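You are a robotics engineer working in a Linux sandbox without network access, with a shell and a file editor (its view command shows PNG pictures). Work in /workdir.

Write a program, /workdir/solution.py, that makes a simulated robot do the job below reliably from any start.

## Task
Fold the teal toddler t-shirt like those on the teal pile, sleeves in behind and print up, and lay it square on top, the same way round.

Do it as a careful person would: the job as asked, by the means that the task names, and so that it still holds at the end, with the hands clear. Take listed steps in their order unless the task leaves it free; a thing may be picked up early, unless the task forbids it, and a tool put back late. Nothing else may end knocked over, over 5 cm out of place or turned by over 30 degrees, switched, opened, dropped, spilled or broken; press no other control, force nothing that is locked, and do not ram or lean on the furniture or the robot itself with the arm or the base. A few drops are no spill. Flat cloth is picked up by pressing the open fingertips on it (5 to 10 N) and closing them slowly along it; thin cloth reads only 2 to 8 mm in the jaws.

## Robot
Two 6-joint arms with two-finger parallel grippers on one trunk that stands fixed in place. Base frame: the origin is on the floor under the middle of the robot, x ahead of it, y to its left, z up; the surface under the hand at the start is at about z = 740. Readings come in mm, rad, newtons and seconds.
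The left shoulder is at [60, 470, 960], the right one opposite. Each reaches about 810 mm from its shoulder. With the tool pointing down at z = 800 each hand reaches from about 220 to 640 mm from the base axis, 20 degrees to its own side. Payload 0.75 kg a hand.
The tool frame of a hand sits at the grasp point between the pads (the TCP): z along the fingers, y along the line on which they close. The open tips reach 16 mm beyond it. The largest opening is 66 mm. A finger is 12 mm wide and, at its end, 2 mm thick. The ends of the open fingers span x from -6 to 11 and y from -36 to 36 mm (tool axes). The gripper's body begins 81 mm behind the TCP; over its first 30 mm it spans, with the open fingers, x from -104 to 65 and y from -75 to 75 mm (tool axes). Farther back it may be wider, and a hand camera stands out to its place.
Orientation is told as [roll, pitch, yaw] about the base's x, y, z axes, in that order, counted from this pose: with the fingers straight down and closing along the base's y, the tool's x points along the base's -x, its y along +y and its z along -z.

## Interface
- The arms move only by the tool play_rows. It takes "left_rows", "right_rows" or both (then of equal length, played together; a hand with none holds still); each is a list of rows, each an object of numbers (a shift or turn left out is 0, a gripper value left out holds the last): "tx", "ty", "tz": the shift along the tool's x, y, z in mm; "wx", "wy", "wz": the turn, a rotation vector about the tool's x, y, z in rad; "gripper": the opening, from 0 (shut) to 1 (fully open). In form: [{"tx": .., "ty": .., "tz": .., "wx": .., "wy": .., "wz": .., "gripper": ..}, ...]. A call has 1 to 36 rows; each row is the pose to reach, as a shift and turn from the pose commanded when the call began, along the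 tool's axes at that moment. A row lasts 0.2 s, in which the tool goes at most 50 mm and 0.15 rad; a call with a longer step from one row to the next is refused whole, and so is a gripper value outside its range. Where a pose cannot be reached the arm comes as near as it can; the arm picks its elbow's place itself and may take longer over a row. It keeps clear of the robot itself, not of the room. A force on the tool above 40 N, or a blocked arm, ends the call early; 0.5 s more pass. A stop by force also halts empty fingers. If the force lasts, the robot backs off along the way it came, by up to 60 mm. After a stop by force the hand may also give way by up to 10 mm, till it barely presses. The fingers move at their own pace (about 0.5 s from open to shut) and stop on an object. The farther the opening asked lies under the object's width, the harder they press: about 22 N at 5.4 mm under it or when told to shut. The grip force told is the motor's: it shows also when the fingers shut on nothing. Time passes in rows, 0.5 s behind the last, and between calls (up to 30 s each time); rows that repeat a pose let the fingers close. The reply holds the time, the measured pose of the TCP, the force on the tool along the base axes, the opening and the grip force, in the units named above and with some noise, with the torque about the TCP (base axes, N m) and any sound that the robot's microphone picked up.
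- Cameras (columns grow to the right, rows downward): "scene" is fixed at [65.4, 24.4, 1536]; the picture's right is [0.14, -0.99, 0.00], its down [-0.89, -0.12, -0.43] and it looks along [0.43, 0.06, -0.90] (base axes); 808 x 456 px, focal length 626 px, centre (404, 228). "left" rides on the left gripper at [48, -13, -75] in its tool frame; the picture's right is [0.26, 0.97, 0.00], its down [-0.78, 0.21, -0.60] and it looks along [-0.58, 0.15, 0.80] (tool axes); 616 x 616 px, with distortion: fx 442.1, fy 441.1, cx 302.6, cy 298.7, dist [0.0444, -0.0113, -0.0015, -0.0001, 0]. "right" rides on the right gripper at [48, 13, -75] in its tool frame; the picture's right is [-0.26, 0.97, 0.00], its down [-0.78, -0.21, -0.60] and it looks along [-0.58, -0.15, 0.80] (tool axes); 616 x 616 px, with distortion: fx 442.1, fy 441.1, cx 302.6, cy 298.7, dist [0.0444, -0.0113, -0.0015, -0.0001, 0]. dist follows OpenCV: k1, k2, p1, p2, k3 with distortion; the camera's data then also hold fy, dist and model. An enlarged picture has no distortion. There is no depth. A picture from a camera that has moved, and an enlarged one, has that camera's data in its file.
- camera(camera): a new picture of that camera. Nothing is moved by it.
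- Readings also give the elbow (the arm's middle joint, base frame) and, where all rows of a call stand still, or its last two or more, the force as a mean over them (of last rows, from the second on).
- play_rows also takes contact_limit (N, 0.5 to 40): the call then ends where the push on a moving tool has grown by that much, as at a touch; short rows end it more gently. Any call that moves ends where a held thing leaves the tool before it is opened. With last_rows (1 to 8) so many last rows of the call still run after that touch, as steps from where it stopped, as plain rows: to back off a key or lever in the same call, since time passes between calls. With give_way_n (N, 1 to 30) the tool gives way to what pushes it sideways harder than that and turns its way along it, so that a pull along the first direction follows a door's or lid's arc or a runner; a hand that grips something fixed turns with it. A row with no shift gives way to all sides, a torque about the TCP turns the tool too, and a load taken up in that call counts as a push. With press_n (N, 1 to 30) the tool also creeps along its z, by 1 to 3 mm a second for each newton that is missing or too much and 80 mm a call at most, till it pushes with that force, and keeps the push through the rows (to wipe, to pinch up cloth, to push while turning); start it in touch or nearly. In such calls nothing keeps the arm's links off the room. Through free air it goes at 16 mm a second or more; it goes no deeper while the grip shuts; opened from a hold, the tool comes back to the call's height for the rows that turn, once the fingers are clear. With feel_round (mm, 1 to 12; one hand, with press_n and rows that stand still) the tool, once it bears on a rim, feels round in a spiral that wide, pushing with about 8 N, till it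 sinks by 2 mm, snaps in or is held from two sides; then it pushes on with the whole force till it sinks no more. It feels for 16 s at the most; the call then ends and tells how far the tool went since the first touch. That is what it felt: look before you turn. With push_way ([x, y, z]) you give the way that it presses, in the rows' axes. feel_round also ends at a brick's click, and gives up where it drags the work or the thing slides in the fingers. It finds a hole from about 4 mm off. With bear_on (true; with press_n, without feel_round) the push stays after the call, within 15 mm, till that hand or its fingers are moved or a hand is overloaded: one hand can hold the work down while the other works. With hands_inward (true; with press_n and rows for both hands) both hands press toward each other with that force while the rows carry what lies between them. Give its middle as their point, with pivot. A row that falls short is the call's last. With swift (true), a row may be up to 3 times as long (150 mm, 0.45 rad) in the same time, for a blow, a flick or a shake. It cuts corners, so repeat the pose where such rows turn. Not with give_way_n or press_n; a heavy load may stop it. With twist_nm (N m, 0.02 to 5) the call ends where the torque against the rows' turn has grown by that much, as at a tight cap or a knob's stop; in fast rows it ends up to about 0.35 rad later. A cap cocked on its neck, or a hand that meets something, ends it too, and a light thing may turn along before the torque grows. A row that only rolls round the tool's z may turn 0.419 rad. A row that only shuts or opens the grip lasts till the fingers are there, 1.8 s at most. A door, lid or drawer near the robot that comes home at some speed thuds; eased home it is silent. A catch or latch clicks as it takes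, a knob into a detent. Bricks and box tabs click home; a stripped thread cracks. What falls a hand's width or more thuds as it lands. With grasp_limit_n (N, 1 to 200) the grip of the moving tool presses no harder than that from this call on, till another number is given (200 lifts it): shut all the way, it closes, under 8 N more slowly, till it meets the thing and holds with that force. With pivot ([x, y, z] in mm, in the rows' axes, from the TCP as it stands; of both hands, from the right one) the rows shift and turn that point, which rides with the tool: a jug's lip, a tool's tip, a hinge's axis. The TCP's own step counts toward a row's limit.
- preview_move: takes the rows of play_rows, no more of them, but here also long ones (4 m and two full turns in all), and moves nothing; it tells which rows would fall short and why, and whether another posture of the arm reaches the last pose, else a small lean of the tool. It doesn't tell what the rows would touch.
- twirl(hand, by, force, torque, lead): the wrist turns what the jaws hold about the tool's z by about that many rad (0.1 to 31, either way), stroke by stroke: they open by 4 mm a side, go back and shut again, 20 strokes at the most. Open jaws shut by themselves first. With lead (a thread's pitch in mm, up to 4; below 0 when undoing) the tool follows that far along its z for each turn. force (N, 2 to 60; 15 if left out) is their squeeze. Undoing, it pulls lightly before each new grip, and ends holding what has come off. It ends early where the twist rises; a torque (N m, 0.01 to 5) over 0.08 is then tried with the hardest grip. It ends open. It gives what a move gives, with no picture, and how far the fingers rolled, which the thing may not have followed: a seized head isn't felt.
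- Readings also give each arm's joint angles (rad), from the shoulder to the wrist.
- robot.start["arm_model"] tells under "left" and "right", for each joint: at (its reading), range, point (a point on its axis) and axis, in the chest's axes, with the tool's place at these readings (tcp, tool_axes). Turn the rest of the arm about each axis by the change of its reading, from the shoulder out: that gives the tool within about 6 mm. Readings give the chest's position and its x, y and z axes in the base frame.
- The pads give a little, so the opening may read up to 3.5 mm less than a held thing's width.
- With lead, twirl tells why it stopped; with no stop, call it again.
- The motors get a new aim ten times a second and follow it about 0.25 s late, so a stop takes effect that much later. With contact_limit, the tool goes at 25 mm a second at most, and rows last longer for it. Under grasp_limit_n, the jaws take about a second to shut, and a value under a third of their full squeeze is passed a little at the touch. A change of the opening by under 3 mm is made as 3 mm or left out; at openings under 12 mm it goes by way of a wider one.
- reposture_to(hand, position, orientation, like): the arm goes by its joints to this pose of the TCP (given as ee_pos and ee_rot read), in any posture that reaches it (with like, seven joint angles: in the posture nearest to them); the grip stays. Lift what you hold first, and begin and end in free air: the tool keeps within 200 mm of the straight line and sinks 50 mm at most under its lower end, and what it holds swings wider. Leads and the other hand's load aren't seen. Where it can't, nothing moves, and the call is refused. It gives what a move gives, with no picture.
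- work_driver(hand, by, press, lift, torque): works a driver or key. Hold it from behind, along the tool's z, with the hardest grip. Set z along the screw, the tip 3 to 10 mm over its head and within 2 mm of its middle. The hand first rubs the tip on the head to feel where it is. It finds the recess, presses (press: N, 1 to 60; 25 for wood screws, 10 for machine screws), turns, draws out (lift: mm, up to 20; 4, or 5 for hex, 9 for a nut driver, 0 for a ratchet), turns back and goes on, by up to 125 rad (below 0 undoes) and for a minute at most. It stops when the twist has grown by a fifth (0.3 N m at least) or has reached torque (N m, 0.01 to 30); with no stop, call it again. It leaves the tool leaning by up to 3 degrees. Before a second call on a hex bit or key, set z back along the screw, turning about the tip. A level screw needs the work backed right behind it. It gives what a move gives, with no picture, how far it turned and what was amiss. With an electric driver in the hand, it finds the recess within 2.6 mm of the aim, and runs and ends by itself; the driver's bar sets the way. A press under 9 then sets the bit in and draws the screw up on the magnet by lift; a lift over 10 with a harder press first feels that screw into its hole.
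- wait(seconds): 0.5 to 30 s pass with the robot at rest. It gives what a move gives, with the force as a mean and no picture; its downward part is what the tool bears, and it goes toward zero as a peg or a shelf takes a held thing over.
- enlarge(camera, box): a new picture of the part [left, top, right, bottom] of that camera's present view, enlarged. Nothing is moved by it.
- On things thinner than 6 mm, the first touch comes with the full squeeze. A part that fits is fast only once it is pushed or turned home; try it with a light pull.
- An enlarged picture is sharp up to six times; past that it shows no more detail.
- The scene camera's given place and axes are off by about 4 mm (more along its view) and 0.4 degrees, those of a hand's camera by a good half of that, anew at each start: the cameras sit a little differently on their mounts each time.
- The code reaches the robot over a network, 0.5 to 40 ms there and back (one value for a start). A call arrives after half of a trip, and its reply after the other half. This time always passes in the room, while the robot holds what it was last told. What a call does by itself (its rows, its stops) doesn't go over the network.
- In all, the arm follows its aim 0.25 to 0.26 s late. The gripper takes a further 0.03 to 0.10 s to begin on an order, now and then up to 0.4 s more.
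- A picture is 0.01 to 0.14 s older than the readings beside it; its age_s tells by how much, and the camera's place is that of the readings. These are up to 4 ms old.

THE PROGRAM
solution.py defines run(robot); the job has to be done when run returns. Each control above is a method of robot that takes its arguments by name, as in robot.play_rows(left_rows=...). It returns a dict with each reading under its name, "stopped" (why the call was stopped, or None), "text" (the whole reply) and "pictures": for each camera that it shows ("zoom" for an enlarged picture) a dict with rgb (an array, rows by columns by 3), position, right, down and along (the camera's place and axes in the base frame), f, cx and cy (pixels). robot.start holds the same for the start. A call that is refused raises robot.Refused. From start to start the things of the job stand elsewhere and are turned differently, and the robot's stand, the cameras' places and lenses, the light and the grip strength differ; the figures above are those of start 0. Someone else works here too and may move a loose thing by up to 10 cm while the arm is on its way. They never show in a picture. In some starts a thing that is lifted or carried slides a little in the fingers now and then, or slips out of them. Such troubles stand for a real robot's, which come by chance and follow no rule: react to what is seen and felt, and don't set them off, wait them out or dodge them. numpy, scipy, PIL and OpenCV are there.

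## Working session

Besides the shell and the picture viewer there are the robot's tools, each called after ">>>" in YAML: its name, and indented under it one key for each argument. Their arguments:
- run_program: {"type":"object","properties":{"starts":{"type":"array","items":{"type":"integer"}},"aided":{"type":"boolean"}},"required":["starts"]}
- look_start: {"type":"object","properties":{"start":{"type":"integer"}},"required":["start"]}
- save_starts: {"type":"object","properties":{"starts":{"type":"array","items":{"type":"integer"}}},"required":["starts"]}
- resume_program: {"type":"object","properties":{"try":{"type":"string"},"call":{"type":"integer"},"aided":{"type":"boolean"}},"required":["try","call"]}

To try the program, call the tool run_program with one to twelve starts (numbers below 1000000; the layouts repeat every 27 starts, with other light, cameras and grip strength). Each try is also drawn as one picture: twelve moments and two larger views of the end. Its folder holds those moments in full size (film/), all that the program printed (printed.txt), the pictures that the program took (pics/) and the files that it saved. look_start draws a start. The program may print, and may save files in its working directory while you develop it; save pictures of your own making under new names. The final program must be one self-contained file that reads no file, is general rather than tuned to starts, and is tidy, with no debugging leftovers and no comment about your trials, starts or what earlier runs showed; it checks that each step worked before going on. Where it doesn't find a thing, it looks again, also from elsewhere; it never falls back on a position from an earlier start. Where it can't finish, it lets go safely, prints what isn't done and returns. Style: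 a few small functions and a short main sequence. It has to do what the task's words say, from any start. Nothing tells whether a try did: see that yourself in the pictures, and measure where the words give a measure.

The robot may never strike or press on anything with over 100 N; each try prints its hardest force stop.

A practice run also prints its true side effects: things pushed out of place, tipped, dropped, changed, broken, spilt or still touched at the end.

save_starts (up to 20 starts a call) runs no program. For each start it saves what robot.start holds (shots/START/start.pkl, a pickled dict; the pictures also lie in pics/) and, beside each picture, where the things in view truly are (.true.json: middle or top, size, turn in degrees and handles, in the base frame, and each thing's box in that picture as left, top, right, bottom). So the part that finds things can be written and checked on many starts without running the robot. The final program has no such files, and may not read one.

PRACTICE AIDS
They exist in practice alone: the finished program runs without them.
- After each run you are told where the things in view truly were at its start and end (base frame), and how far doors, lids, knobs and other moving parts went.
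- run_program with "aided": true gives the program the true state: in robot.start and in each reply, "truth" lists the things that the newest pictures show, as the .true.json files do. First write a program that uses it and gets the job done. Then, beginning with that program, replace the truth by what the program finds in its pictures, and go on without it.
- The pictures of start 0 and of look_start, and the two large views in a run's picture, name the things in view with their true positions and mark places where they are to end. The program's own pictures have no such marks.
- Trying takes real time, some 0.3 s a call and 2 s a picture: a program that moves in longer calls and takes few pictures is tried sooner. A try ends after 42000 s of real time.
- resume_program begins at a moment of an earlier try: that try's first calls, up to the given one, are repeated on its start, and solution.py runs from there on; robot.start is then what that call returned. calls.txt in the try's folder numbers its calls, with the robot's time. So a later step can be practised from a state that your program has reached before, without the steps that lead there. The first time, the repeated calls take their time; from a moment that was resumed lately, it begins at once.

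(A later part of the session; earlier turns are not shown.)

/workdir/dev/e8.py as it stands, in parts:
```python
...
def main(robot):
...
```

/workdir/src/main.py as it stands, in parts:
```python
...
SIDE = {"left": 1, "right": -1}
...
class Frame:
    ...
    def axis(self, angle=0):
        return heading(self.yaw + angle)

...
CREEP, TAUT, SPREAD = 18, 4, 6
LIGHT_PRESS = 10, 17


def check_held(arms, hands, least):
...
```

```bash
cd /workdir && sed -n 460,915p src/main.py
```

```text
    """How far under the table to aim for a light press: the arm is softer the farther it reaches."""
    return np.clip((reach_of(hand, point) - 250) / 20, 6, 13)


def square_marks(outward, flank):
    """Where to look for an edge, and for the next one round the corner that lies so far to its flank."""
    aside = flank / np.linalg.norm(flank)
    return Mark(flank - 24 * outward, aside, 18), Mark(-12 * aside, outward, 25)


def edge_shift(rim, hold):
    """The shift that takes both marks of a hold onto the cloth's edges, or None."""
    flank, front = hold.marks
    shift = flank.outward * (edge_offset(rim, hold.edge + flank.offset, *flank[1:]) or 0)
    offset = edge_offset(rim, hold.edge + shift + front.offset, *front[1:])
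    along = np.cross(flank.outward, UP)
    return None if offset is None else shift + along * offset / (along @ front.outward)


def settled(rim, hold):
    shift = edge_shift(rim, hold)
    return hold if shift is None else hold._replace(edge=hold.edge + shift)


def press_lightly(arms, hands):
    """Let hands that touch the table rise or sink till they press enough to take cloth, yet can slide."""
    for _ in range(4):
        amiss = [hand for hand in hands if not LIGHT_PRESS[0] < arms.pressing(hand) < LIGHT_PRESS[1]]
        rise = {hand: 0.3 * give_of(hand, arms.aim[hand].tip) * np.sign(arms.pressing(hand) - np.mean(LIGHT_PRESS))
                for hand in amiss}
        arms.move({hand: [Way(arms.aim[hand].tip + rise[hand] * UP), Way()] for hand in amiss})


def pinch(arms, found, holds):
    """Press the open fingers down astride an edge and draw the outer one in. Returns how far off each hand was.

    A hand that leans forward creeps back as it presses, so it is set down a little ahead.
    """
    heights = found.shape.heights
    hover = (10 + 2 * heights[1]) * UP
    spot = {hand: hold.edge + hold.outward * (OVERHANG - hold.bite) / 2 for hand, hold in holds.items()}
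    arms.move({hand: [Way(spot[hand] + 70 * UP, hold.axes, hold.bite + OVERHANG), Way(spot[hand] + hover, step=25)]
               for hand, hold in holds.items()})
    check_unmoved(arms, found)
    errors = {}
    for hand, hold in holds.items():
        errors[hand] = edge_shift(Plan(arms.picture(hand), hold.edge, 90, heights, 1).rim(), hold)
        if errors[hand] is None:
            raise Trouble("the cloth's edge is not where it was")
        spot[hand] += errors[hand] + (arms.lag(hand) - CREEP * hold.axes[2, 0] * hold.axes[:, 0]) * (1, 1, 0)
    arms.move({hand: [Way(tip + hover - 4 * UP), Way(tip - 0.8 * give_of(hand, tip) * UP, step=8), Way()]
               for hand, tip in spot.items()})
    press_lightly(arms, holds)
    arms.move({hand: [Way(arms.aim[hand].tip - hold.outward * (hold.bite + OVERHANG) / 2, opening=0, step=4.5), Way()]
               for hand, hold in holds.items()})
    check_held(arms, holds, 1)
    return errors


def facing_out(hand, tip, frame, splay):
    """A hand that leans away from the other one and closes along u, turned by the splay as far as its wrist can."""
    side, arm = SIDE[hand], bearing(tip - SHOULDER[hand])
    roll = min((side * (frame.yaw - arm) + 90 + splay) % 360, 167)
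    return downward(arm + side * roll, 16 + abs(splay) / 4)


def take(arms, found, holds, splay):
    """Pinch with both hands, and note where they hold the cloth."""
    holds = {hand: settled(found.rim, hold) for hand, hold in holds.items()}
    grips = {hand: hold.edge - hold.bite * hold.outward for hand, hold in holds.items()}
    middle = Frame(blend(*grips.values(), 0.5), found.frame.yaw)
    offsets = {hand: middle.local(grip) + (0, TAUT * SIDE[hand]) for hand, grip in grips.items()}
    return Grasp(middle, offsets, pinch(arms, found, holds), splay)


def carry(arms, grasp, stops):
    """Take the point between the hands from stop to stop. A swing from 1 to -1 mirrors the grasp, as a fold does."""
    def way(hand, stop):
        tip = stop.middle.at(*grasp.offsets[hand] * (stop.swing, 1), stop.height) + grasp.errors[hand]
        return Way(tip, facing_out(hand, tip, stop.middle, stop.swing * grasp.splay), step=18)

    arms.move({hand: [way(hand, stop) for stop in stops] for hand in SIDE})
    check_held(arms, SIDE, 0.3)


def release(arms, grasp, frame):
    """Open the fingers and draw them off the end that they held, toward the robot."""
    def path(hand):
        clear = arms.aim[hand].tip + 28 * frame.axis(SIDE[hand] * (180 - max(grasp.splay, 10)))
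        return [Way(opening=arms.felt(hand).opening + 18), Way(clear, step=13), Way(clear + 65 * UP)]

    with suppress(Trouble):
        arms.move({hand: path(hand) for hand in SIDE})
    arms.let_go()


def slide(arms, found, goal, spots):
    """Press the cloth at one spot for each hand (u, v and the hand's yaw) and take it along the table."""
    def way(hand, share, height=None, step=45):
        (u, v, yaw), frame = spots[hand], found.frame.toward(goal, share)
        offset = height * UP if height else SPREAD * frame.axis(yaw) - 0.85 * give_of(hand, frame.at(u, v)) * UP
        return Way(frame.at(u, v) + offset, downward(frame.yaw + yaw, 19), 50, step)

    travel = max(np.linalg.norm(way(hand, 1).tip - way(hand, 0).tip) for hand in spots)
    shares = np.linspace(0, 1, int(travel / 15 + abs(wrap(goal.yaw - found.frame.yaw)) / 15) + 2)[1:]
    arms.move({hand: [way(hand, 0, 90), way(hand, 0, 35, 30)] for hand in spots})
    check_unmoved(arms, found)
    arms.move({hand: [way(hand, 0, 8, 14), way(hand, 0, step=12), Way()] for hand in spots})
    arms.move({hand: [way(hand, share) for share in shares] + [way(hand, 1, 20, 15), way(hand, 1, 90)]
               for hand in spots})
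    arms.park()


def bring(arms, shape, expected, goal, grip):
    """Slide the shirt to the goal, pressing it at grip (u, v) or as near to that as each hand reaches."""
    def spot(hand, side):
        u, v, ends = grip[0], side * grip[1], (found.frame, goal)
        while u > shape.outline[0, 0] + 30 and max(reach_of(hand, end.at(u, v)) for end in ends) > 655:
            u -= 10
        return u, v, side * 70

    for leeway in 12, 22, 26, 30:
        found = see(arms, shape, expected, size_of(shape) / 2 + 10, 40)
        if found.frame.close_to(goal, leeway, leeway / 3.5):
            return found.frame
        slide(arms, found, goal, {hand: spot(hand, side) for hand, side in SIDE.items()})
        expected = goal
    raise Trouble(f"the {shape.name} does not go where it is drawn")


# ---------------------------------------------------------------- moving the pile

Face = namedtuple("Face", "depth run_up least_x")

STRIDE, SKIM = 28, 4
FRICTION_RADIUS, PASSING_ROOM = 64, 52


def face_of(pile, course):
    """The side on which the pile is pushed. A hand at a flank needs more room from the robot the more it is turned."""
    return Face(90, 54, 268 + abs(pile.yaw)) if course % 180 else Face(99, 26, 0)


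def route(start, goal, avoid):
    """The quarter of the pile in which its goal lies, and the frames through which it can be pushed that way.

    The pile swings off the fingers unless they share the push. So its bends are gentle, and it slips sideways
    only to the outside of a bend, as far as balances the twist that turns it.
    """
    course = 90 * round(bearing(start.toward(goal, 0.5).local(goal.place)) / 90)
    depth, distance = face_of(start, course).depth, max(np.linalg.norm(goal.place - start.place), STRIDE)
    count = int(distance / STRIDE) + 1

    def frames(plan):
        result = [start]
        for turn, slip in plan[1:].reshape(-1, 2):
            result.append(result[-1].moved(0, 0, course + turn / 2).moved(plan[0], slip, turn / 2 - course))
        return result

    def cost(plan):
        way, (turn, slip) = frames(plan), plan[1:].reshape(-1, 2).T / plan[0]
        twist = FRICTION_RADIUS ** 2 * np.radians(turn)
        to_robot = [frame.place[0] - depth * frame.axis(course)[0] - face_of(frame, course).least_x for frame in way]
        passed = np.reshape([frame.local(point) for frame in way for point in avoid], (-1, 2))
        cramped = np.minimum(np.r_[to_robot, off_outline(passed, PILE.outline) - PASSING_ROOM], 0)
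        miss = np.append(goal.local(way[-1].place), wrap(way[-1].yaw - goal.yaw))
        return np.r_[(depth * slip + twist) / 8, twist / 16, cramped / 4, miss / 2.5]

    return course, frames(least_squares(cost, np.r_[distance / count, np.zeros(2 * count)]).x)


def skim(arms, hand, ways):
    """Take fingers that touch the table through these places, just over it.

    On the table they jam, and too high over it they take only the top shirt. So their height is set right after
    each short stretch. They sink slowly, and rise whenever they touch the table again.
    """
    level = height = arms.height(hand) + SKIM
    arms.move({hand: [Way(arms.aim[hand].tip * (1, 1, 0) + (TABLE + height) * UP)]})
    for way in ways:
        arms.move({hand: [way._replace(tip=way.tip + height * UP)]})
        level = arms.height(hand) + SKIM if arms.pressing(hand) > 9 else level - 0.4
        height += 0.8 * (level - arms.height(hand))


def push_pile(arms, hand, course, frames, back):
    """Push the pile's foot through these frames with the open fingers, which lean back by the given angle."""
    def way(pile, gap, height=0, step=15):
        facing, (depth, _, least_x) = pile.moved(0, 0, course), face_of(pile, course)
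        axes = lean(downward(facing.yaw if course % 180 else pile.yaw), facing.axis(180), back if course else 0)
        return Way(np.maximum(facing.at(-depth - gap, 0, height), (least_x, -np.inf, 0)), axes, FULL_OPENING, step)

    ahead, first, last = Way(axes=downward(0)), frames[0], frames[-1]
    run_up = face_of(first, course).run_up
    descent = [way(first, run_up, height, step) for height, step in [(140, 45), (40, 30), (-4, 11)]]
    arms.move({hand: [ahead, *descent, Way()]})
    press_lightly(arms, [hand])
    if arms.height(hand) > 16:
        raise Trouble("the fingers have come down on the pile")
    skim(arms, hand, [way(first, gap) for gap in range(run_up - 18, 0, -18)] + [way(frame, 0) for frame in frames])
    arms.move({hand: [way(last, 25, 20), way(last, 30, 150, 40), ahead]})


class Pile:
    """The pile, and the place that it came from once it has been moved."""

    def __init__(self):
        self.frame, self.home, self.shape = None, None, PILE

    def spot(self, arms):
        self.frame = spot_pile(arms, self.shape, self.frame)

    def push(self, arms, goal, hand="right", avoid=()):
        """Push the pile toward the goal, with the left hand only as far as that reaches."""
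        course, frames = route(self.frame, goal, avoid)
        frames = [frame for frame in frames if hand == "right" or frame.place[1] > -195]
        self.home = self.home or self.frame
        arms.park(SIDE.keys() - {hand})
        push_pile(arms, hand, course, frames, 0 if self.shape is PILE else 22)
        self.frame = frames[-1]

    def make_room(self, arms, shape, frames):
        """Push the pile aside if it lies where this shape is to go."""
        sides = np.vstack(np.linspace(shape.outline, np.roll(shape.outline, 1, 0), 12))
        taken = np.array([frame.at(u, v) for frame in frames for u, v in sides])
        for least in 42, 30:
            self.spot(arms)
            room = off_outline(self.frame.local(taken), PILE.outline).min()
            if room > least:
                break
            self.push(arms, self.frame.moved(0, room - 65))
        arms.park()

    def berth(self, point, distance):
        """The frame that the pile can be pushed to sideways so that this point lies at that distance along its u."""
        way = point - self.frame.place
        yaw = np.clip(bearing(way) - np.degrees(np.arccos(distance / np.linalg.norm(way))), -5, 15)
        return Frame(point, yaw).moved(-distance, 0)

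    def fetch(self, arms, goal, corner):
        """Push the pile sideways past the shirt's corner into the goal's line, no matter how far along it."""
        for _ in range(3):
            self.spot(arms)
            self.push(arms, goal, avoid=[corner])
            arms.park()
            self.frame = see(arms, PILE, goal).frame
            goal = goal.moved(goal.local(self.frame.place)[0], 0)
            if self.frame.close_to(goal, 35, 18):
                return
        raise Trouble("the pile has not come within reach")

    def put_back(self, arms):
        """The left hand begins, till the right one gets round the pile."""
        self.spot(arms)
        if in_front(self.frame):
            self.push(arms, self.home, "left")
            arms.park()
        for pushes_left in (3, 2, 1, 0):
            self.spot(arms)
            if self.frame.close_to(self.home, 32, 18):
                return
            if pushes_left:
                self.push(arms, self.home)
        raise Trouble("it does not go where it is pushed")


# ---------------------------------------------------------------- the steps

Flap = namedtuple("Flap", "edge slant flank landing")

CORNER = Flap((HEM + 25, 150), 0, -25, (HEM + 27, 41))
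SLEEVE = Flap((-37, 199), 40, 30, (1, -19))
ARC = [(0, 12), (0.1, 25), (0.28, 37), (0.5, 42), (0.72, 38), (0.9, 26), (1, 15)]

SHOULDER_SPLAY = 42
LIFT = [(0, 12, 1), (-8, 55, 0.8), (-25, 115, 0.4), (-44, 150, 0)]
HEM_AFTER_LIFT, SHORT_OF_HEM = -262, -4
LAY_DOWN = [(0.25, 150), (0.4, 138), (0.55, 122), (0.8, 76), (0.94, 42), (1, 22)]

FOLD_PLACE, FOLD_TO_PILE = np.array([486, -12]), 155
FOLD_BITE, TIPS_TO_PRINT = 32, 94
OVER_PILE = [(165, 87), (125, 105), (90, 135), (65, 130), (40, 100), (25, 63)]


def attempt(arms, step, *arguments):
    """Every step begins by looking, so one that goes wrong can be begun again."""
    for tries_left in (2, 1, 0):
        try:
            return step(arms, *arguments)
        except Trouble:
            if not tries_left:
                raise
            arms.let_go()


def centre(arms, pile):
    """Slide the open shirt in front of the robot, then draw it away by its shoulders, which takes out the slack."""
    shirt = see(arms, FLAT, Frame((520, 50), 0), 200, 40).frame
    near, far = Frame((min(shirt.place[0], 520), 0), 0), Frame((550, 0), 0)
    pile.make_room(arms, FLAT, [near, far])
    shirt = bring(arms, FLAT, shirt, near, (-80, 125))
    return bring(arms, FLAT, shirt, far, (15, 125))


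def fold(arms, shirt, before, after, hand, flap):
    """Fold a flap in, again if need be, till the shirt has the shape that it should have after it."""
    found, reason = see(arms, before, shirt), "the fold has not stayed"
    for _ in range(4):
        try:
            fold_in(arms, found, hand, flap)
            found = see(arms, after, found.frame, otherwise=before)
        except Trouble as trouble:
            reason = trouble
            arms.let_go()
            found = see(arms, before, found.frame, otherwise=after)
        if found.shape is after:
            return found.frame
    raise Trouble(reason)


def fold_in(arms, found, hand, flap):
    """Take a flap by its edge, which may slant toward the hem, and lay it over on the shirt's back."""
    side, shirt = SIDE[hand], found.frame
    outward, along = shirt.axis(side * (90 + flap.slant)), shirt.axis(side * flap.slant)
    edge, marks = shirt.at(*np.multiply(flap.edge, (1, side))), square_marks(outward, flap.flank * along)
    hold = settled(found.rim, Hold(edge, outward, marks, lean(downward(bearing(along)), outward, 3), 26))
    error = pinch(arms, found, {hand: hold})[hand]
    start = hold.edge - hold.bite * outward + error
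    end = shirt.at(*np.multiply(flap.landing, (1, side))) + np.clip(error, -11, 11)
    arms.move({hand: [Way(blend(start, end, share) + height * UP,
                          downward(shirt.yaw + side * flap.slant * (1 - 2 * share)), 0, 25) for share, height in ARC]})
    check_held(arms, [hand], 0.3)
    clear = end - 35 * shirt.axis(side * (90 - flap.slant)) + 15 * UP
    arms.move({hand: [Way(opening=22), Way(clear, step=15), Way(clear + 60 * UP)]})
    arms.park([hand])


def shoulder_hold(found, hand):
    """A hold on the slant across a shoulder corner, which takes the folded-in sleeve too."""
    side, strip = SIDE[hand], found.frame
    edge = strip.at(*found.scale * SIDE_IN[-1] * (1, side) - (4, 0))
    outward, aside = strip.axis(side * SHOULDER_SPLAY), strip.axis(side * 90)
    marks = Mark(-11 * strip.axis(), aside, 12), Mark(11 * strip.axis() - 14 * aside, strip.axis(side * 22), 11)
    return Hold(edge, outward, marks, lean(facing_out(hand, edge, strip, SHOULDER_SPLAY), outward, 7), 33)


def middle_of_hem(picture, expected):
    rim = Plan(picture, expected.place, 160, STRIP.heights, 2).rim()
    u = -(edge_offset(rim, expected.at(0, 0), expected.axis(180), 50) or 0)
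    left, right = (edge_offset(rim, expected.at(u + 30, side * 84), expected.axis(side * 90), 25) or 0
                   for side in (1, -1))
    return expected.at(u, (left - right) / 2)


def fold_in_half(arms, strip):
    """Lift the shoulders, see where that has drawn the hem, and lay them on it. The print is then up."""
    found = see(arms, STRIP, strip)
    grasp = take(arms, found, {hand: shoulder_hold(found, hand) for hand in SIDE}, SHOULDER_SPLAY)
    lift = [Stop(grasp.middle.moved(u, 0), height, swing) for u, height, swing in LIFT]
    carry(arms, grasp, lift)
    top = lift[-1].middle
    hem = middle_of_hem(arms.picture("scene"), top.moved(HEM_AFTER_LIFT, 0))
    end = Frame(hem, bearing(top.place - hem[:2])).moved(SHORT_OF_HEM, 0)
    carry(arms, grasp, [Stop(top.toward(end, share), height, -share) for share, height in LAY_DOWN])
    release(arms, grasp, end)
    return end.moved(60, 0, 180)


def turn_round(arms, bundle, goal):
    """Draw the folded shirt away from the robot and turn it on the table, half of the way at a stroke."""
    for _ in range(6):
        found = see(arms, BUNDLE, bundle, 200, 44)
        (x, _), yaw = found.frame.place, found.frame.yaw
        turn = (goal.yaw - yaw + 270) % 360 - 270
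        if abs(turn) < 20:
            return found.frame
        share = 0 if x < 355 else 0.5 if abs(turn) > 110 else 1
        bundle = Frame(blend(found.frame.place, goal.place, max(share, 0.5)), yaw + share * turn)
        angle = 90 - share * turn / 2 - yaw
        u, v, _ = 66 * heading(angle)
        slide(arms, found, bundle, {"left": (u, v, angle - 28), "right": (-u, -v, angle - 152)})
    raise Trouble("the shirt has not turned round")


def meet_pile(arms, bundle, pile):
    """Bring the folded shirt and the pile in line, the same way round, with the pile nearer to the robot."""
    reach = FOLD_TO_PILE - BUNDLE.outline[0, 0]
    berth = pile.berth(FOLD_PLACE, FOLD_TO_PILE)
    bundle = attempt(arms, turn_round, bundle, berth.moved(reach - 85, 0))
    bundle = attempt(arms, bring, BUNDLE, bundle, berth.moved(reach + 5, 0), (-5, 62))
    attempt(arms, pile.fetch, berth, bundle.at(*BUNDLE.outline[-1]))
    if pile.frame.local(bundle.place)[0] < reach - 14:
        return attempt(arms, bring, BUNDLE, bundle, pile.frame.moved(reach + 5, 0), (-5, 62))
    return bundle


def fold_hold(found, hand):
    """A hold on the fold opposite the collar, a little way in from its corner."""
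    side, bundle, back = SIDE[hand], found.frame, found.frame.axis(180)
    u, v = BUNDLE.outline[0] * found.scale
    edge = bundle.at(u, side * (v - 20))
    axes = lean(facing_out(hand, edge, bundle, 0), back, 8)
    return Hold(edge, back, square_marks(back, 20 * bundle.axis(side * 90)), axes, FOLD_BITE)


def lay_on_pile(arms, bundle, pile):
    """Draw the shirt by its fold over the pile, so high that it doesn't drag on it. Its print tells where to stop."""
    pile.frame = see(arms, PILE, pile.frame).frame
    found = see(arms, BUNDLE, bundle)
    half_length = np.ptp(BUNDLE.outline[:, 0]) * found.scale[0] / 2
    grasp = take(arms, found, {hand: fold_hold(found, hand) for hand in SIDE}, 0)
    end, short = pile.frame.moved(FOLD_BITE - half_length, 0), OVER_PILE[-1][0]
    carry(arms, grasp, [Stop(grasp.middle, 15), Stop(grasp.middle.moved(-12, 0), 70)]
          + [Stop(end.moved(u, 0), height) for u, height in OVER_PILE])
    pile.shape = FULL_PILE
    top = print_top(arms.picture("scene"), pile.frame)
    if top is not None:
        end = end.moved(*np.clip((half_length - TIPS_TO_PRINT + short, 0) - top, -20, 20) * (0.9, 0.6))
    carry(arms, grasp, [Stop(end, PILE_HEIGHT + 18)])
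    release(arms, grasp, end)


def check_square(arms, pile):
    outside = off_outline(pile.frame.local(see(arms, FULL_PILE, pile.frame).rim.points), FULL_PILE.outline)
    if np.sum((outside > 22) & (outside < 45)) > 5:
        raise Trouble("it sticks out over the pile's edge")


def fold_and_stack(arms, pile):
    arms.park()
    shirt = attempt(arms, centre, pile)
    stages, flaps = [FLAT, *NARROWING, STRIP], [(hand, flap) for hand in SIDE for flap in (CORNER, SLEEVE)]
    for before, after, (hand, flap) in zip(stages, stages[1:], flaps):
        shirt = fold(arms, shirt, before, after, hand, flap)
    shirt = attempt(arms, bring, STRIP, shirt, Frame((495, 0), 0), (-215, 60))
    shirt = attempt(arms, fold_in_half, shirt)
    shirt = meet_pile(arms, shirt, pile)
    attempt(arms, lay_on_pile, shirt, pile)
    check_square(arms, pile)


def run(robot):
    arms, pile = Arms(robot), Pile()
    try:
        fold_and_stack(arms, pile)
    except Trouble as trouble:
        print("The shirt is not folded neatly on the pile:", trouble)
        arms.let_go()
    try:
        if pile.home:
            attempt(arms, pile.put_back)
    except Trouble as trouble:
        print("The pile is not back in its place:", trouble)
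    arms.let_go()
```

```bash
cd /workdir && python3 - <<'E'
p='src/main.py'
s=open(p).read()
s=s.replace('''        clear = arms.aim[hand].tip + 28 * frame.axis(SIDE[hand] * (180 - max(grasp.splay, 10)))
        return''','''        clear = arms.aim[hand].tip + 28 * frame.axis(SIDE[hand] * (180 - max(grasp.splay, 10)))
        clear[0] = max(clear[0], CLEAR_OF_ROBOT)
        return''')
s=s.replace('''LIGHT_PRESS = 10, 17
''','''LIGHT_PRESS = 10, 17
CLEAR_OF_ROBOT = 203
''')
open(p,'w').write(s)
E
cat dev/build.sh; dev/build.sh && diff solution.py src/main.py && echo same && (time python3 dev/dry2.py 2>&1 | tail -30)
```

```text
#!/bin/bash
# build.sh [variant file]: with an argument, a dev build
cd /workdir
cp src/main.py dev/clean.py
if [ -n "$1" ]; then cat dev/clean.py dev/hook.py $1 > solution.py; else cp dev/clean.py solution.py; fi
python3 -m py_compile solution.py && wc -l dev/clean.py
915 dev/clean.py
same
5 251 {'left plate': (6.1, '94lay_on_pile.release')}
6 250 {'left plate': (6.1, '93lay_on_pile.release')}
7 280 {'left plate': (6.1, '114lay_on_pile.release')}
8 245 {'left plate': (10.6, '91lay_on_pile.release'), 'right plate': (13.6, '91lay_on_pile.release'), 'right table': (14.2, '63meet_pile.bring.slide')}
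9 265 {'left plate': (6.1, '103lay_on_pile.release')}
10 248 {'left plate': (6.1, '92lay_on_pile.release')}
11 248 {'left plate': (6.1, '92lay_on_pile.release')}
12 252 {'left plate': (9.3, '95lay_on_pile.release'), 'right plate': (13.6, '95lay_on_pile.release')}
13 251 {'left plate': (13.6, '94lay_on_pile.release'), 'right plate': (13.6, '94lay_on_pile.release')}
14 262 {'left plate': (8.3, '100lay_on_pile.release')}
15 239 {'left plate': (13.6, '89lay_on_pile.release'), 'right plate': (13.6, '89lay_on_pile.release'), 'right table': (14.9, '59meet_pile.bring.slide')}
16 276 {'left plate': (7.1, '111lay_on_pile.release')}
17 257 {'left plate': (13.6, '96lay_on_pile.release'), 'right plate': (12.9, '131put_back.push.push_pile')}
18 248 {'left plate': (9.1, '93lay_on_pile.release'), 'right plate': (13.6, '93lay_on_pile.release')}
19 251 {'left plate': (6.2, '94lay_on_pile.release')}
20 260 {'left plate': (6.1, '97lay_on_pile.release')}
21 244 {'left plate': (13.6, '91lay_on_pile.release'), 'right plate': (13.6, '91lay_on_pile.release')}
22 246 {'left plate': (13.6, '92lay_on_pile.release'), 'right plate': (13.6, '92lay_on_pile.release')}
23 251 {'left plate': (6.1, '94lay_on_pile.release')}
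24 247 {'left plate': (11.7, '93lay_on_pile.release'), 'right plate': (13.6, '93lay_on_pile.release')}
25 244 {'left plate': (6.1, '91lay_on_pile.release')}
30 257 {'left plate': (6.1, '97lay_on_pile.release')}
31 262 {'left plate': (13.6, '101lay_on_pile.release'), 'right plate': (13.6, '101lay_on_pile.release'), 'right table': (14.9, '16centre.bring.slide')}
32 257 {'left plate': (6.1, '96lay_on_pile.release')}
33 263 {'left plate': (7.1, '102lay_on_pile.release')}
34 250 {'left plate': (6.1, '93lay_on_pile.release'), 'right plate': (5.8, '111put_back.push.push_pile')}
35 266 {'left plate': (6.1, '102lay_on_pile.release')}
36 243 {'left plate': (6.1, '90lay_on_pile.release'), 'right plate': (-0.5, '108put_back.push.push_pile')}
37 251 {'left plate': (13.6, '92lay_on_pile.release'), 'right plate': (3.4, '123put_back.push.push_pile')}
38 247 {'left plate': (13.6, '92lay_on_pile.release'), 'right plate': (13.6, '92lay_on_pile.release')}
real	0m50.516s
user	0m50.334s
sys	0m0.192s
```

```bash
cd /workdir && cat dev/dry2.py
```

```text
import sys; sys.path.insert(0,'/workdir/dev')
from kin import Check
exec(open('/workdir/dev/clean.py').read())
import pickle
L={0:(236,116,-8,377,-301,-14),1:(228,58,2,320,-409,-4),2:(249,50,-2,424,-363,11),3:(230,-40,-4,339,-520,29),4:(237,18,3,357,-430,-2),5:(234,72,-6,454,-430,9),6:(210,6,-9,439,-407,28),7:(260,71,18,421,-275,32),8:(218,102,-11,368,-359,4),9:(248,148,-22,463,-377,20),10:(252,-24,20,440,-383,16),11:(232,106,3,446,-387,-6),12:(214,-91,11,394,-474,-3),13:(255,14,0,333,-415,15),
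 14:(240,14,16,394,-319,-23),15:(233,11,0,339,-398,-11),16:(224,57,15,357,-259,23),17:(237,-103,14,356,-478,26),18:(202,-12,-4,385,-397,-20),19:(236,52,0,437,-449,-14),20:(259,-52,-10,522,-499,34),21:(224,55,3,334,-344,-14),22:(212,88,-6,330,-363,-7),23:(227,-16,5,475,-430,20),24:(207,37,-4,365,-409,-21),25:(204,9,3,425,-366,-1),
 30:(260,5,-22,470,-520,-20),31:(260,75,22,340,-270,-20),32:(262,-140,22,470,-500,32),33:(255,220,-22,400,-290,0),34:(240,0,0,520,-500,-24),35:(240,60,0,470,-330,-24),36:(240,0,0,520,-400,0),37:(240,60,0,325,-350,33),38:(240,60,0,325,-350,-24)}
def where():
    f=sys._getframe(2); n=[]
    while f:
        c=f.f_code.co_name
        if c not in('attempt','run','move','play','fold_and_stack') and c[0]!='<': n.append(c)
        f=f.f_back
    return '.'.join(n[::-1])
class R:
    Refused=KeyError
    def __init__(s,k): s.start=pickle.load(open(f'/workdir/shots/{k%14}/start.pkl','rb'))
def play(s,plan):
    w=where(); S.t+=.5+.2*len(plan); S.n+=1
    for ways in plan:
        for h,q in ways.items():
            r=row(s.aim[h],q); assert np.linalg.norm([r['tx'],r['ty'],r['tz']])<50 and np.linalg.norm([r['wx'],r['wy'],r['wz']])<.15
        s.aim.update(ways); [S.c.note(h+' lean',-np.degrees(np.arccos(min(1,-a.axes[2,2])))+40,f'{S.n}{w}') for h,a in ways.items()]; S.c.row({h:(a.tip,a.axes) for h,a in s.aim.items()},f'{S.n}{w}')
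_felt=Arms.felt; Arms.felt=lambda s,h:s.aim[h]._replace(tip=s.aim[h].tip+(6 if s.aim[h].tip[2]<740 else -14)*UP,opening=max(s.aim[h].opening,3)) if hasattr(s,'aim') else _felt(s,h)
Arms.play=play; Arms.picture=lambda s,c:None; Arms.lag=lambda s,h:np.array([0,0,-10. if s.aim[h].tip[2]<748 else 0])
Arms.pressing=lambda s,h:12; check_held=lambda *a:None; edge_offset=lambda *a:0; find_collar=lambda *a:None
class Plan:
    def __init__(s,*a): pass
    def rim(s): pass
    def match(s,*a): return 1,1
def find(p,shape,e,*a):
    if shape in(PILE,FULL_PILE) if 0 else shape.name.startswith('pile'):
        if not S.p: e=Frame(S.l[3:5],S.l[5]); S.p=1
    elif not S.s: e=Frame(Frame(S.l[:2],S.l[2]).at(287,0),S.l[2]); S.s=1
    return Found(shape,e,np.ones(2),1,Rim(np.zeros((1,2)),None))
print_top=lambda *a:np.array([33.,0])
class S: pass
ALL=0; ONLY=None
for a in sys.argv[1:]: exec(a)
for k,l in L.items():
    if ONLY is not None and k!=ONLY: continue
    S.l=l; S.t=S.n=S.p=S.s=0; S.c=Check(); run(R(k))
    print(k,round(S.t),{k:v for k,v in S.c.worst.items() if v[0]<(15 if 'table' in k or 'plate' in k else 14 if 'q5min' in k else 2 if 'q2' in k else 4.7)})
if ALL: print(S.c.worst)
```

>>> run_program:
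  starts: [26,1080,1083,1086,1087,1089,1092,1094,1096,1099,1100,1104]

```text
start 26: the program ran to its end; ended at 280 s after 190 calls; force stops 0; side effects: none; picture: runs/044_start26/film.png
truly, at the start (base frame, mm): teal toddler t-shirt middle [439.0, 62.0, 742.0], its own corners (two of the hem, then the upper outer ends) [[269.0, -128.0, 742.0], [207.0, 167.0, 743.0], [490.0, 308.0, 743.0], [585.0, -142.0, 743.0]], the middle of its top edge [615.0, 99.0, 742.0], 100% lying open; folded teal t-shirt middle [469.0, -438.0, 770.0], turned -81.0 degrees; folded teal t-shirt middle [474.0, -429.0, 750.0], turned -84.0 degrees
truly, at the end (base frame, mm): teal toddler t-shirt middle [468.0, -430.0, 792.0], its own corners (two of the hem, then the upper outer ends) [[549.0, -384.0, 789.0], [564.0, -445.0, 790.0], [471.0, -467.0, 790.0], [427.0, -374.0, 790.0]], the middle of its top edge [562.0, -430.0, 791.0], 30% lying open; folded teal t-shirt middle [478.0, -424.0, 770.0], turned -83.0 degrees; folded teal t-shirt middle [484.0, -420.0, 750.0], turned -83.0 degrees

start 1080: the program ran to its end; ended at 319 s after 207 calls; force stops 0; side effects: none; picture: runs/044_start1080/film.png
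truly, at the start (base frame, mm): teal toddler t-shirt middle [439.0, 89.0, 742.0], its own corners (two of the hem, then the upper outer ends) [[215.0, -33.0, 742.0], [256.0, 265.0, 743.0], [570.0, 303.0, 743.0], [508.0, -153.0, 743.0]], the middle of its top edge [617.0, 64.0, 742.0], 100% lying open; folded teal t-shirt middle [377.0, -301.0, 770.0], turned -104.0 degrees; folded teal t-shirt middle [381.0, -298.0, 750.0], turned -107.0 degrees
truly, at the end (base frame, mm): teal toddler t-shirt middle [354.0, -315.0, 792.0], its own corners (two of the hem, then the upper outer ends) [[447.0, -315.0, 790.0], [419.0, -373.0, 789.0], [330.0, -359.0, 791.0], [339.0, -256.0, 789.0]], the middle of its top edge [448.0, -342.0, 792.0], 30% lying open; folded teal t-shirt middle [362.0, -315.0, 770.0], turned -106.0 degrees; folded teal t-shirt middle [364.0, -316.0, 750.0], turned -107.0 degrees

start 1083: the program ran to its end; ended at 338 s after 221 calls; force stops 0; side effects: none; picture: runs/044_start1083/film.png
truly, at the start (base frame, mm): teal toddler t-shirt middle [435.0, -54.0, 742.0], its own corners (two of the hem, then the upper outer ends) [[220.0, -191.0, 742.0], [240.0, 110.0, 742.0], [551.0, 169.0, 743.0], [520.0, -291.0, 743.0]], the middle of its top edge [614.0, -66.0, 742.0], 100% lying open; folded teal t-shirt middle [339.0, -520.0, 770.0], turned -61.0 degrees; folded teal t-shirt middle [340.0, -513.0, 750.0], turned -63.0 degrees
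truly, at the end (base frame, mm): teal toddler t-shirt middle [324.0, -544.0, 791.0], its own corners (two of the hem, then the upper outer ends) [[374.0, -473.0, 789.0], [411.0, -545.0, 789.0], [322.0, -542.0, 799.0], [333.0, -541.0, 785.0]], the middle of its top edge [413.0, -496.0, 784.0], 30% lying open; folded teal t-shirt middle [334.0, -534.0, 770.0], turned -60.0 degrees; folded teal t-shirt middle [335.0, -534.0, 750.0], turned -61.0 degrees

start 1086: the program ran to its end; ended at 281 s after 189 calls; force stops 0; side effects: none; picture: runs/044_start1086/film.png
truly, at the start (base frame, mm): teal toddler t-shirt middle [413.0, -26.0, 742.0], its own corners (two of the hem, then the upper outer ends) [[187.0, -142.0, 742.0], [234.0, 155.0, 742.0], [549.0, 186.0, 743.0], [477.0, -269.0, 743.0]], the middle of its top edge [591.0, -54.0, 742.0], 100% lying open; folded teal t-shirt middle [439.0, -407.0, 770.0], turned -62.0 degrees; folded teal t-shirt middle [440.0, -399.0, 750.0], turned -64.0 degrees
truly, at the end (base frame, mm): teal toddler t-shirt middle [454.0, -396.0, 792.0], its own corners (two of the hem, then the upper outer ends) [[515.0, -331.0, 789.0], [545.0, -382.0, 790.0], [461.0, -351.0, 799.0], [406.0, -393.0, 787.0]], the middle of its top edge [543.0, -355.0, 787.0], 29% lying open; folded teal t-shirt middle [465.0, -381.0, 770.0], turned -64.0 degrees; folded teal t-shirt middle [467.0, -381.0, 750.0], turned -64.0 degrees

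start 1087: the program ran to its end; ended at 325 s after 209 calls; force stops 0; side effects: none; picture: runs/044_start1087/film.png
truly, at the start (base frame, mm): teal toddler t-shirt middle [454.0, 134.0, 742.0], its own corners (two of the hem, then the upper outer ends) [[307.0, -72.0, 742.0], [213.0, 214.0, 743.0], [479.0, 385.0, 743.0], [622.0, -53.0, 743.0]], the middle of its top edge [626.0, 190.0, 742.0], 100% lying open; folded teal t-shirt middle [421.0, -275.0, 770.0], turned -58.0 degrees; folded teal t-shirt middle [421.0, -270.0, 750.0], turned -61.0 degrees
truly, at the end (base frame, mm): teal toddler t-shirt middle [416.0, -274.0, 792.0], its own corners (two of the hem, then the upper outer ends) [[461.0, -196.0, 790.0], [500.0, -249.0, 790.0], [411.0, -289.0, 786.0], [369.0, -253.0, 792.0]], the middle of its top edge [506.0, -232.0, 784.0], 30% lying open; folded teal t-shirt middle [427.0, -270.0, 770.0], turned -63.0 degrees; folded teal t-shirt middle [430.0, -267.0, 750.0], turned -62.0 degrees

start 1089: the program ran to its end; ended at 290 s after 192 calls; force stops 0; side effects: none; picture: runs/044_start1089/film.png
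truly, at the start (base frame, mm): teal toddler t-shirt middle [438.0, 72.0, 742.0], its own corners (two of the hem, then the upper outer ends) [[192.0, 8.0, 742.0], [303.0, 288.0, 742.0], [617.0, 249.0, 743.0], [448.0, -179.0, 743.0]], the middle of its top edge [606.0, 6.0, 742.0], 100% lying open
truly, at the end (base frame, mm): teal toddler t-shirt middle [446.0, -390.0, 792.0], its own corners (two of the hem, then the upper outer ends) [[529.0, -317.0, 788.0], [533.0, -382.0, 789.0], [451.0, -370.0, 786.0], [427.0, -369.0, 786.0]], the middle of its top edge [533.0, -370.0, 788.0], 30% lying open; folded teal t-shirt middle [445.0, -391.0, 770.0], turned -76.0 degrees; folded teal t-shirt middle [448.0, -383.0, 750.0], turned -76.0 degrees

start 1092: the program ran to its end; ended at 314 s after 205 calls; force stops 0; side effects: none; picture: runs/044_start1092/film.png
truly, at the start (base frame, mm): teal toddler t-shirt middle [415.0, -52.0, 742.0], its own corners (two of the hem, then the upper outer ends) [[242.0, -239.0, 742.0], [185.0, 57.0, 742.0], [470.0, 193.0, 743.0], [558.0, -259.0, 743.0]], the middle of its top edge [591.0, -18.0, 742.0], 100% lying open; folded teal t-shirt middle [394.0, -474.0, 770.0], turned -93.0 degrees; folded teal t-shirt middle [399.0, -470.0, 750.0], turned -95.0 degrees
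truly, at the end (base frame, mm): teal toddler t-shirt middle [391.0, -472.0, 792.0], its own corners (two of the hem, then the upper outer ends) [[476.0, -450.0, 789.0], [486.0, -486.0, 791.0], [388.0, -485.0, 789.0], [368.0, -451.0, 793.0]], the middle of its top edge [481.0, -488.0, 793.0], 30% lying open; folded teal t-shirt middle [403.0, -462.0, 770.0], turned -94.0 degrees; folded teal t-shirt middle [409.0, -465.0, 750.0], turned -94.0 degrees

start 1094: the program ran to its end; ended at 280 s after 184 calls; force stops 0; side effects: none; picture: runs/044_start1094/film.png
truly, at the start (base frame, mm): teal toddler t-shirt middle [438.0, 70.0, 742.0], its own corners (two of the hem, then the upper outer ends) [[281.0, -130.0, 742.0], [199.0, 159.0, 742.0], [472.0, 319.0, 743.0], [598.0, -124.0, 743.0]], the middle of its top edge [611.0, 119.0, 742.0], 100% lying open; folded teal t-shirt middle [394.0, -319.0, 770.0], turned -113.0 degrees; folded teal t-shirt middle [396.0, -317.0, 750.0], turned -116.0 degrees
truly, at the end (base frame, mm): teal toddler t-shirt middle [367.0, -318.0, 793.0], its own corners (two of the hem, then the upper outer ends) [[453.0, -309.0, 789.0], [427.0, -382.0, 789.0], [362.0, -317.0, 788.0], [356.0, -270.0, 785.0]], the middle of its top edge [457.0, -368.0, 782.0], 31% lying open; folded teal t-shirt middle [379.0, -326.0, 770.0], turned -113.0 degrees; folded teal t-shirt middle [380.0, -327.0, 750.0], turned -115.0 degrees

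start 1096: the program ran to its end; ended at 297 s after 198 calls; force stops 0; side effects: none; picture: runs/044_start1096/film.png
truly, at the start (base frame, mm): teal toddler t-shirt middle [423.0, 110.0, 742.0], its own corners (two of the hem, then the upper outer ends) [[264.0, -89.0, 742.0], [186.0, 202.0, 743.0], [460.0, 359.0, 743.0], [580.0, -86.0, 743.0]], the middle of its top edge [596.0, 157.0, 742.0], 100% lying open; folded teal t-shirt middle [357.0, -259.0, 770.0], turned -67.0 degrees; folded teal t-shirt middle [359.0, -249.0, 750.0], turned -69.0 degrees
truly, at the end (base frame, mm): teal toddler t-shirt middle [355.0, -282.0, 791.0], its own corners (two of the hem, then the upper outer ends) [[428.0, -207.0, 790.0], [458.0, -279.0, 791.0], [361.0, -321.0, 794.0], [318.0, -242.0, 792.0]], the middle of its top edge [448.0, -277.0, 790.0], 32% lying open; folded teal t-shirt middle [364.0, -287.0, 770.0], turned -71.0 degrees; folded teal t-shirt middle [369.0, -277.0, 750.0], turned -74.0 degrees

start 1099: the program ran to its end; ended at 294 s after 194 calls; force stops 0; side effects: none; picture: runs/044_start1099/film.png
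truly, at the start (base frame, mm): teal toddler t-shirt middle [442.0, 53.0, 742.0], its own corners (two of the hem, then the upper outer ends) [[237.0, -98.0, 742.0], [236.0, 203.0, 743.0], [542.0, 284.0, 743.0], [544.0, -177.0, 743.0]], the middle of its top edge [622.0, 54.0, 742.0], 100% lying open; folded teal t-shirt middle [437.0, -449.0, 770.0], turned -104.0 degrees; folded teal t-shirt middle [441.0, -446.0, 750.0], turned -107.0 degrees
truly, at the end (base frame, mm): teal toddler t-shirt middle [428.0, -451.0, 791.0], its own corners (two of the hem, then the upper outer ends) [[530.0, -445.0, 789.0], [509.0, -499.0, 789.0], [412.0, -486.0, 787.0], [392.0, -419.0, 785.0]], the middle of its top edge [515.0, -476.0, 787.0], 30% lying open; folded teal t-shirt middle [429.0, -437.0, 770.0], turned -104.0 degrees

start 1100: the program ran to its end; ended at 331 s after 219 calls; force stops 0; side effects: none; picture: runs/044_start1100/film.png
truly, at the start (base frame, mm): teal toddler t-shirt middle [461.0, -88.0, 742.0], its own corners (two of the hem, then the upper outer ends) [[233.0, -201.0, 742.0], [285.0, 96.0, 742.0], [600.0, 122.0, 743.0], [521.0, -332.0, 743.0]], the middle of its top edge [638.0, -119.0, 742.0], 100% lying open; folded teal t-shirt middle [522.0, -499.0, 770.0], turned -56.0 degrees; folded teal t-shirt middle [522.0, -495.0, 750.0], turned -59.0 degrees
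truly, at the end (base frame, mm): teal toddler t-shirt middle [504.0, -529.0, 792.0], its own corners (two of the hem, then the upper outer ends) [[553.0, -464.0, 790.0], [587.0, -523.0, 788.0], [530.0, -541.0, 785.0], [468.0, -514.0, 789.0]], the middle of its top edge [583.0, -466.0, 789.0], 32% lying open; folded teal t-shirt middle [507.0, -521.0, 770.0], turned -56.0 degrees; folded teal t-shirt middle [510.0, -523.0, 750.0], turned -58.0 degrees

start 1104: the program ran to its end; ended at 284 s after 190 calls; force stops 0; side effects: none; picture: runs/044_start1104/film.png
truly, at the start (base frame, mm): teal toddler t-shirt middle [412.0, 22.0, 742.0], its own corners (two of the hem, then the upper outer ends) [[196.0, -113.0, 742.0], [219.0, 187.0, 743.0], [530.0, 244.0, 743.0], [495.0, -216.0, 743.0]], the middle of its top edge [591.0, 8.0, 742.0], 100% lying open; folded teal t-shirt middle [365.0, -409.0, 770.0], turned -111.0 degrees; folded teal t-shirt middle [369.0, -407.0, 750.0], turned -114.0 degrees
truly, at the end (base frame, mm): teal toddler t-shirt middle [361.0, -401.0, 792.0], its own corners (two of the hem, then the upper outer ends) [[451.0, -403.0, 790.0], [421.0, -458.0, 790.0], [367.0, -406.0, 794.0], [374.0, -377.0, 795.0]], the middle of its top edge [451.0, -441.0, 784.0], 30% lying open; folded teal t-shirt middle [379.0, -403.0, 770.0], turned -111.0 degrees; folded teal t-shirt middle [378.0, -406.0, 750.0], turned -111.0 degrees
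```

```bash
cd /workdir; for d in runs/044_*; do echo "== $d: $(cat $d/printed.txt | head -5)"; grep -ci "blocked\|stopped" $d/calls.txt; done; cat dev/ends.py; python3 dev/ends.py 044
```

```text
== runs/044_start1080: 
0
== runs/044_start1083: 
0
== runs/044_start1086: 
0
== runs/044_start1087: 
0
== runs/044_start1089: 
0
== runs/044_start1092: 
0
== runs/044_start1094: 
0
== runs/044_start1096: 
0
== runs/044_start1099: 
0
== runs/044_start1100: 
0
== runs/044_start1104: 
0
== runs/044_start26: 
0
"""ends.py RUN: the last two scene pictures around the stack and the last hand picture of each clean run"""
import sys,glob,os; sys.path.insert(0,'/workdir/dev')
from cl import *
ims=[]
for d in sorted(glob.glob(f'/workdir/runs/{sys.argv[1]}_start*'),key=lambda s:int(s.split('start')[-1])):
    run=os.path.basename(d); fs=sorted(os.path.basename(f) for f in glob.glob(d+'/pics/*.png'))
    sc=[int(f[:3]) for f in fs if 'scene' in f]; 
    l=[int(f[:3]) for f in fs if 'left' in f][-1]
    before=[n for n in sc if n<l][-2]; after=[n for n in sc if n>l][1:2] or sc[-1:]
    ims.append(view(run,before,(760,200),(210,-210),760,1.75))
    ims.append(view(run,after[0],(560,190),(120,-160),795,370/320)[:,:240])
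    p=load(run,int(fs[-1][:3])); ims.append(cv2.resize(np.ascontiguousarray(p['rgb'][::-1,::-1]),(320,320),interpolation=cv2.INTER_AREA))
H=320
ims=[cv2.resize(i,(i.shape[1],H)) for i in ims]
cells=[np.hstack(ims[i:i+3]) for i in range(0,len(ims),3)]
sheet(cells,2)
```

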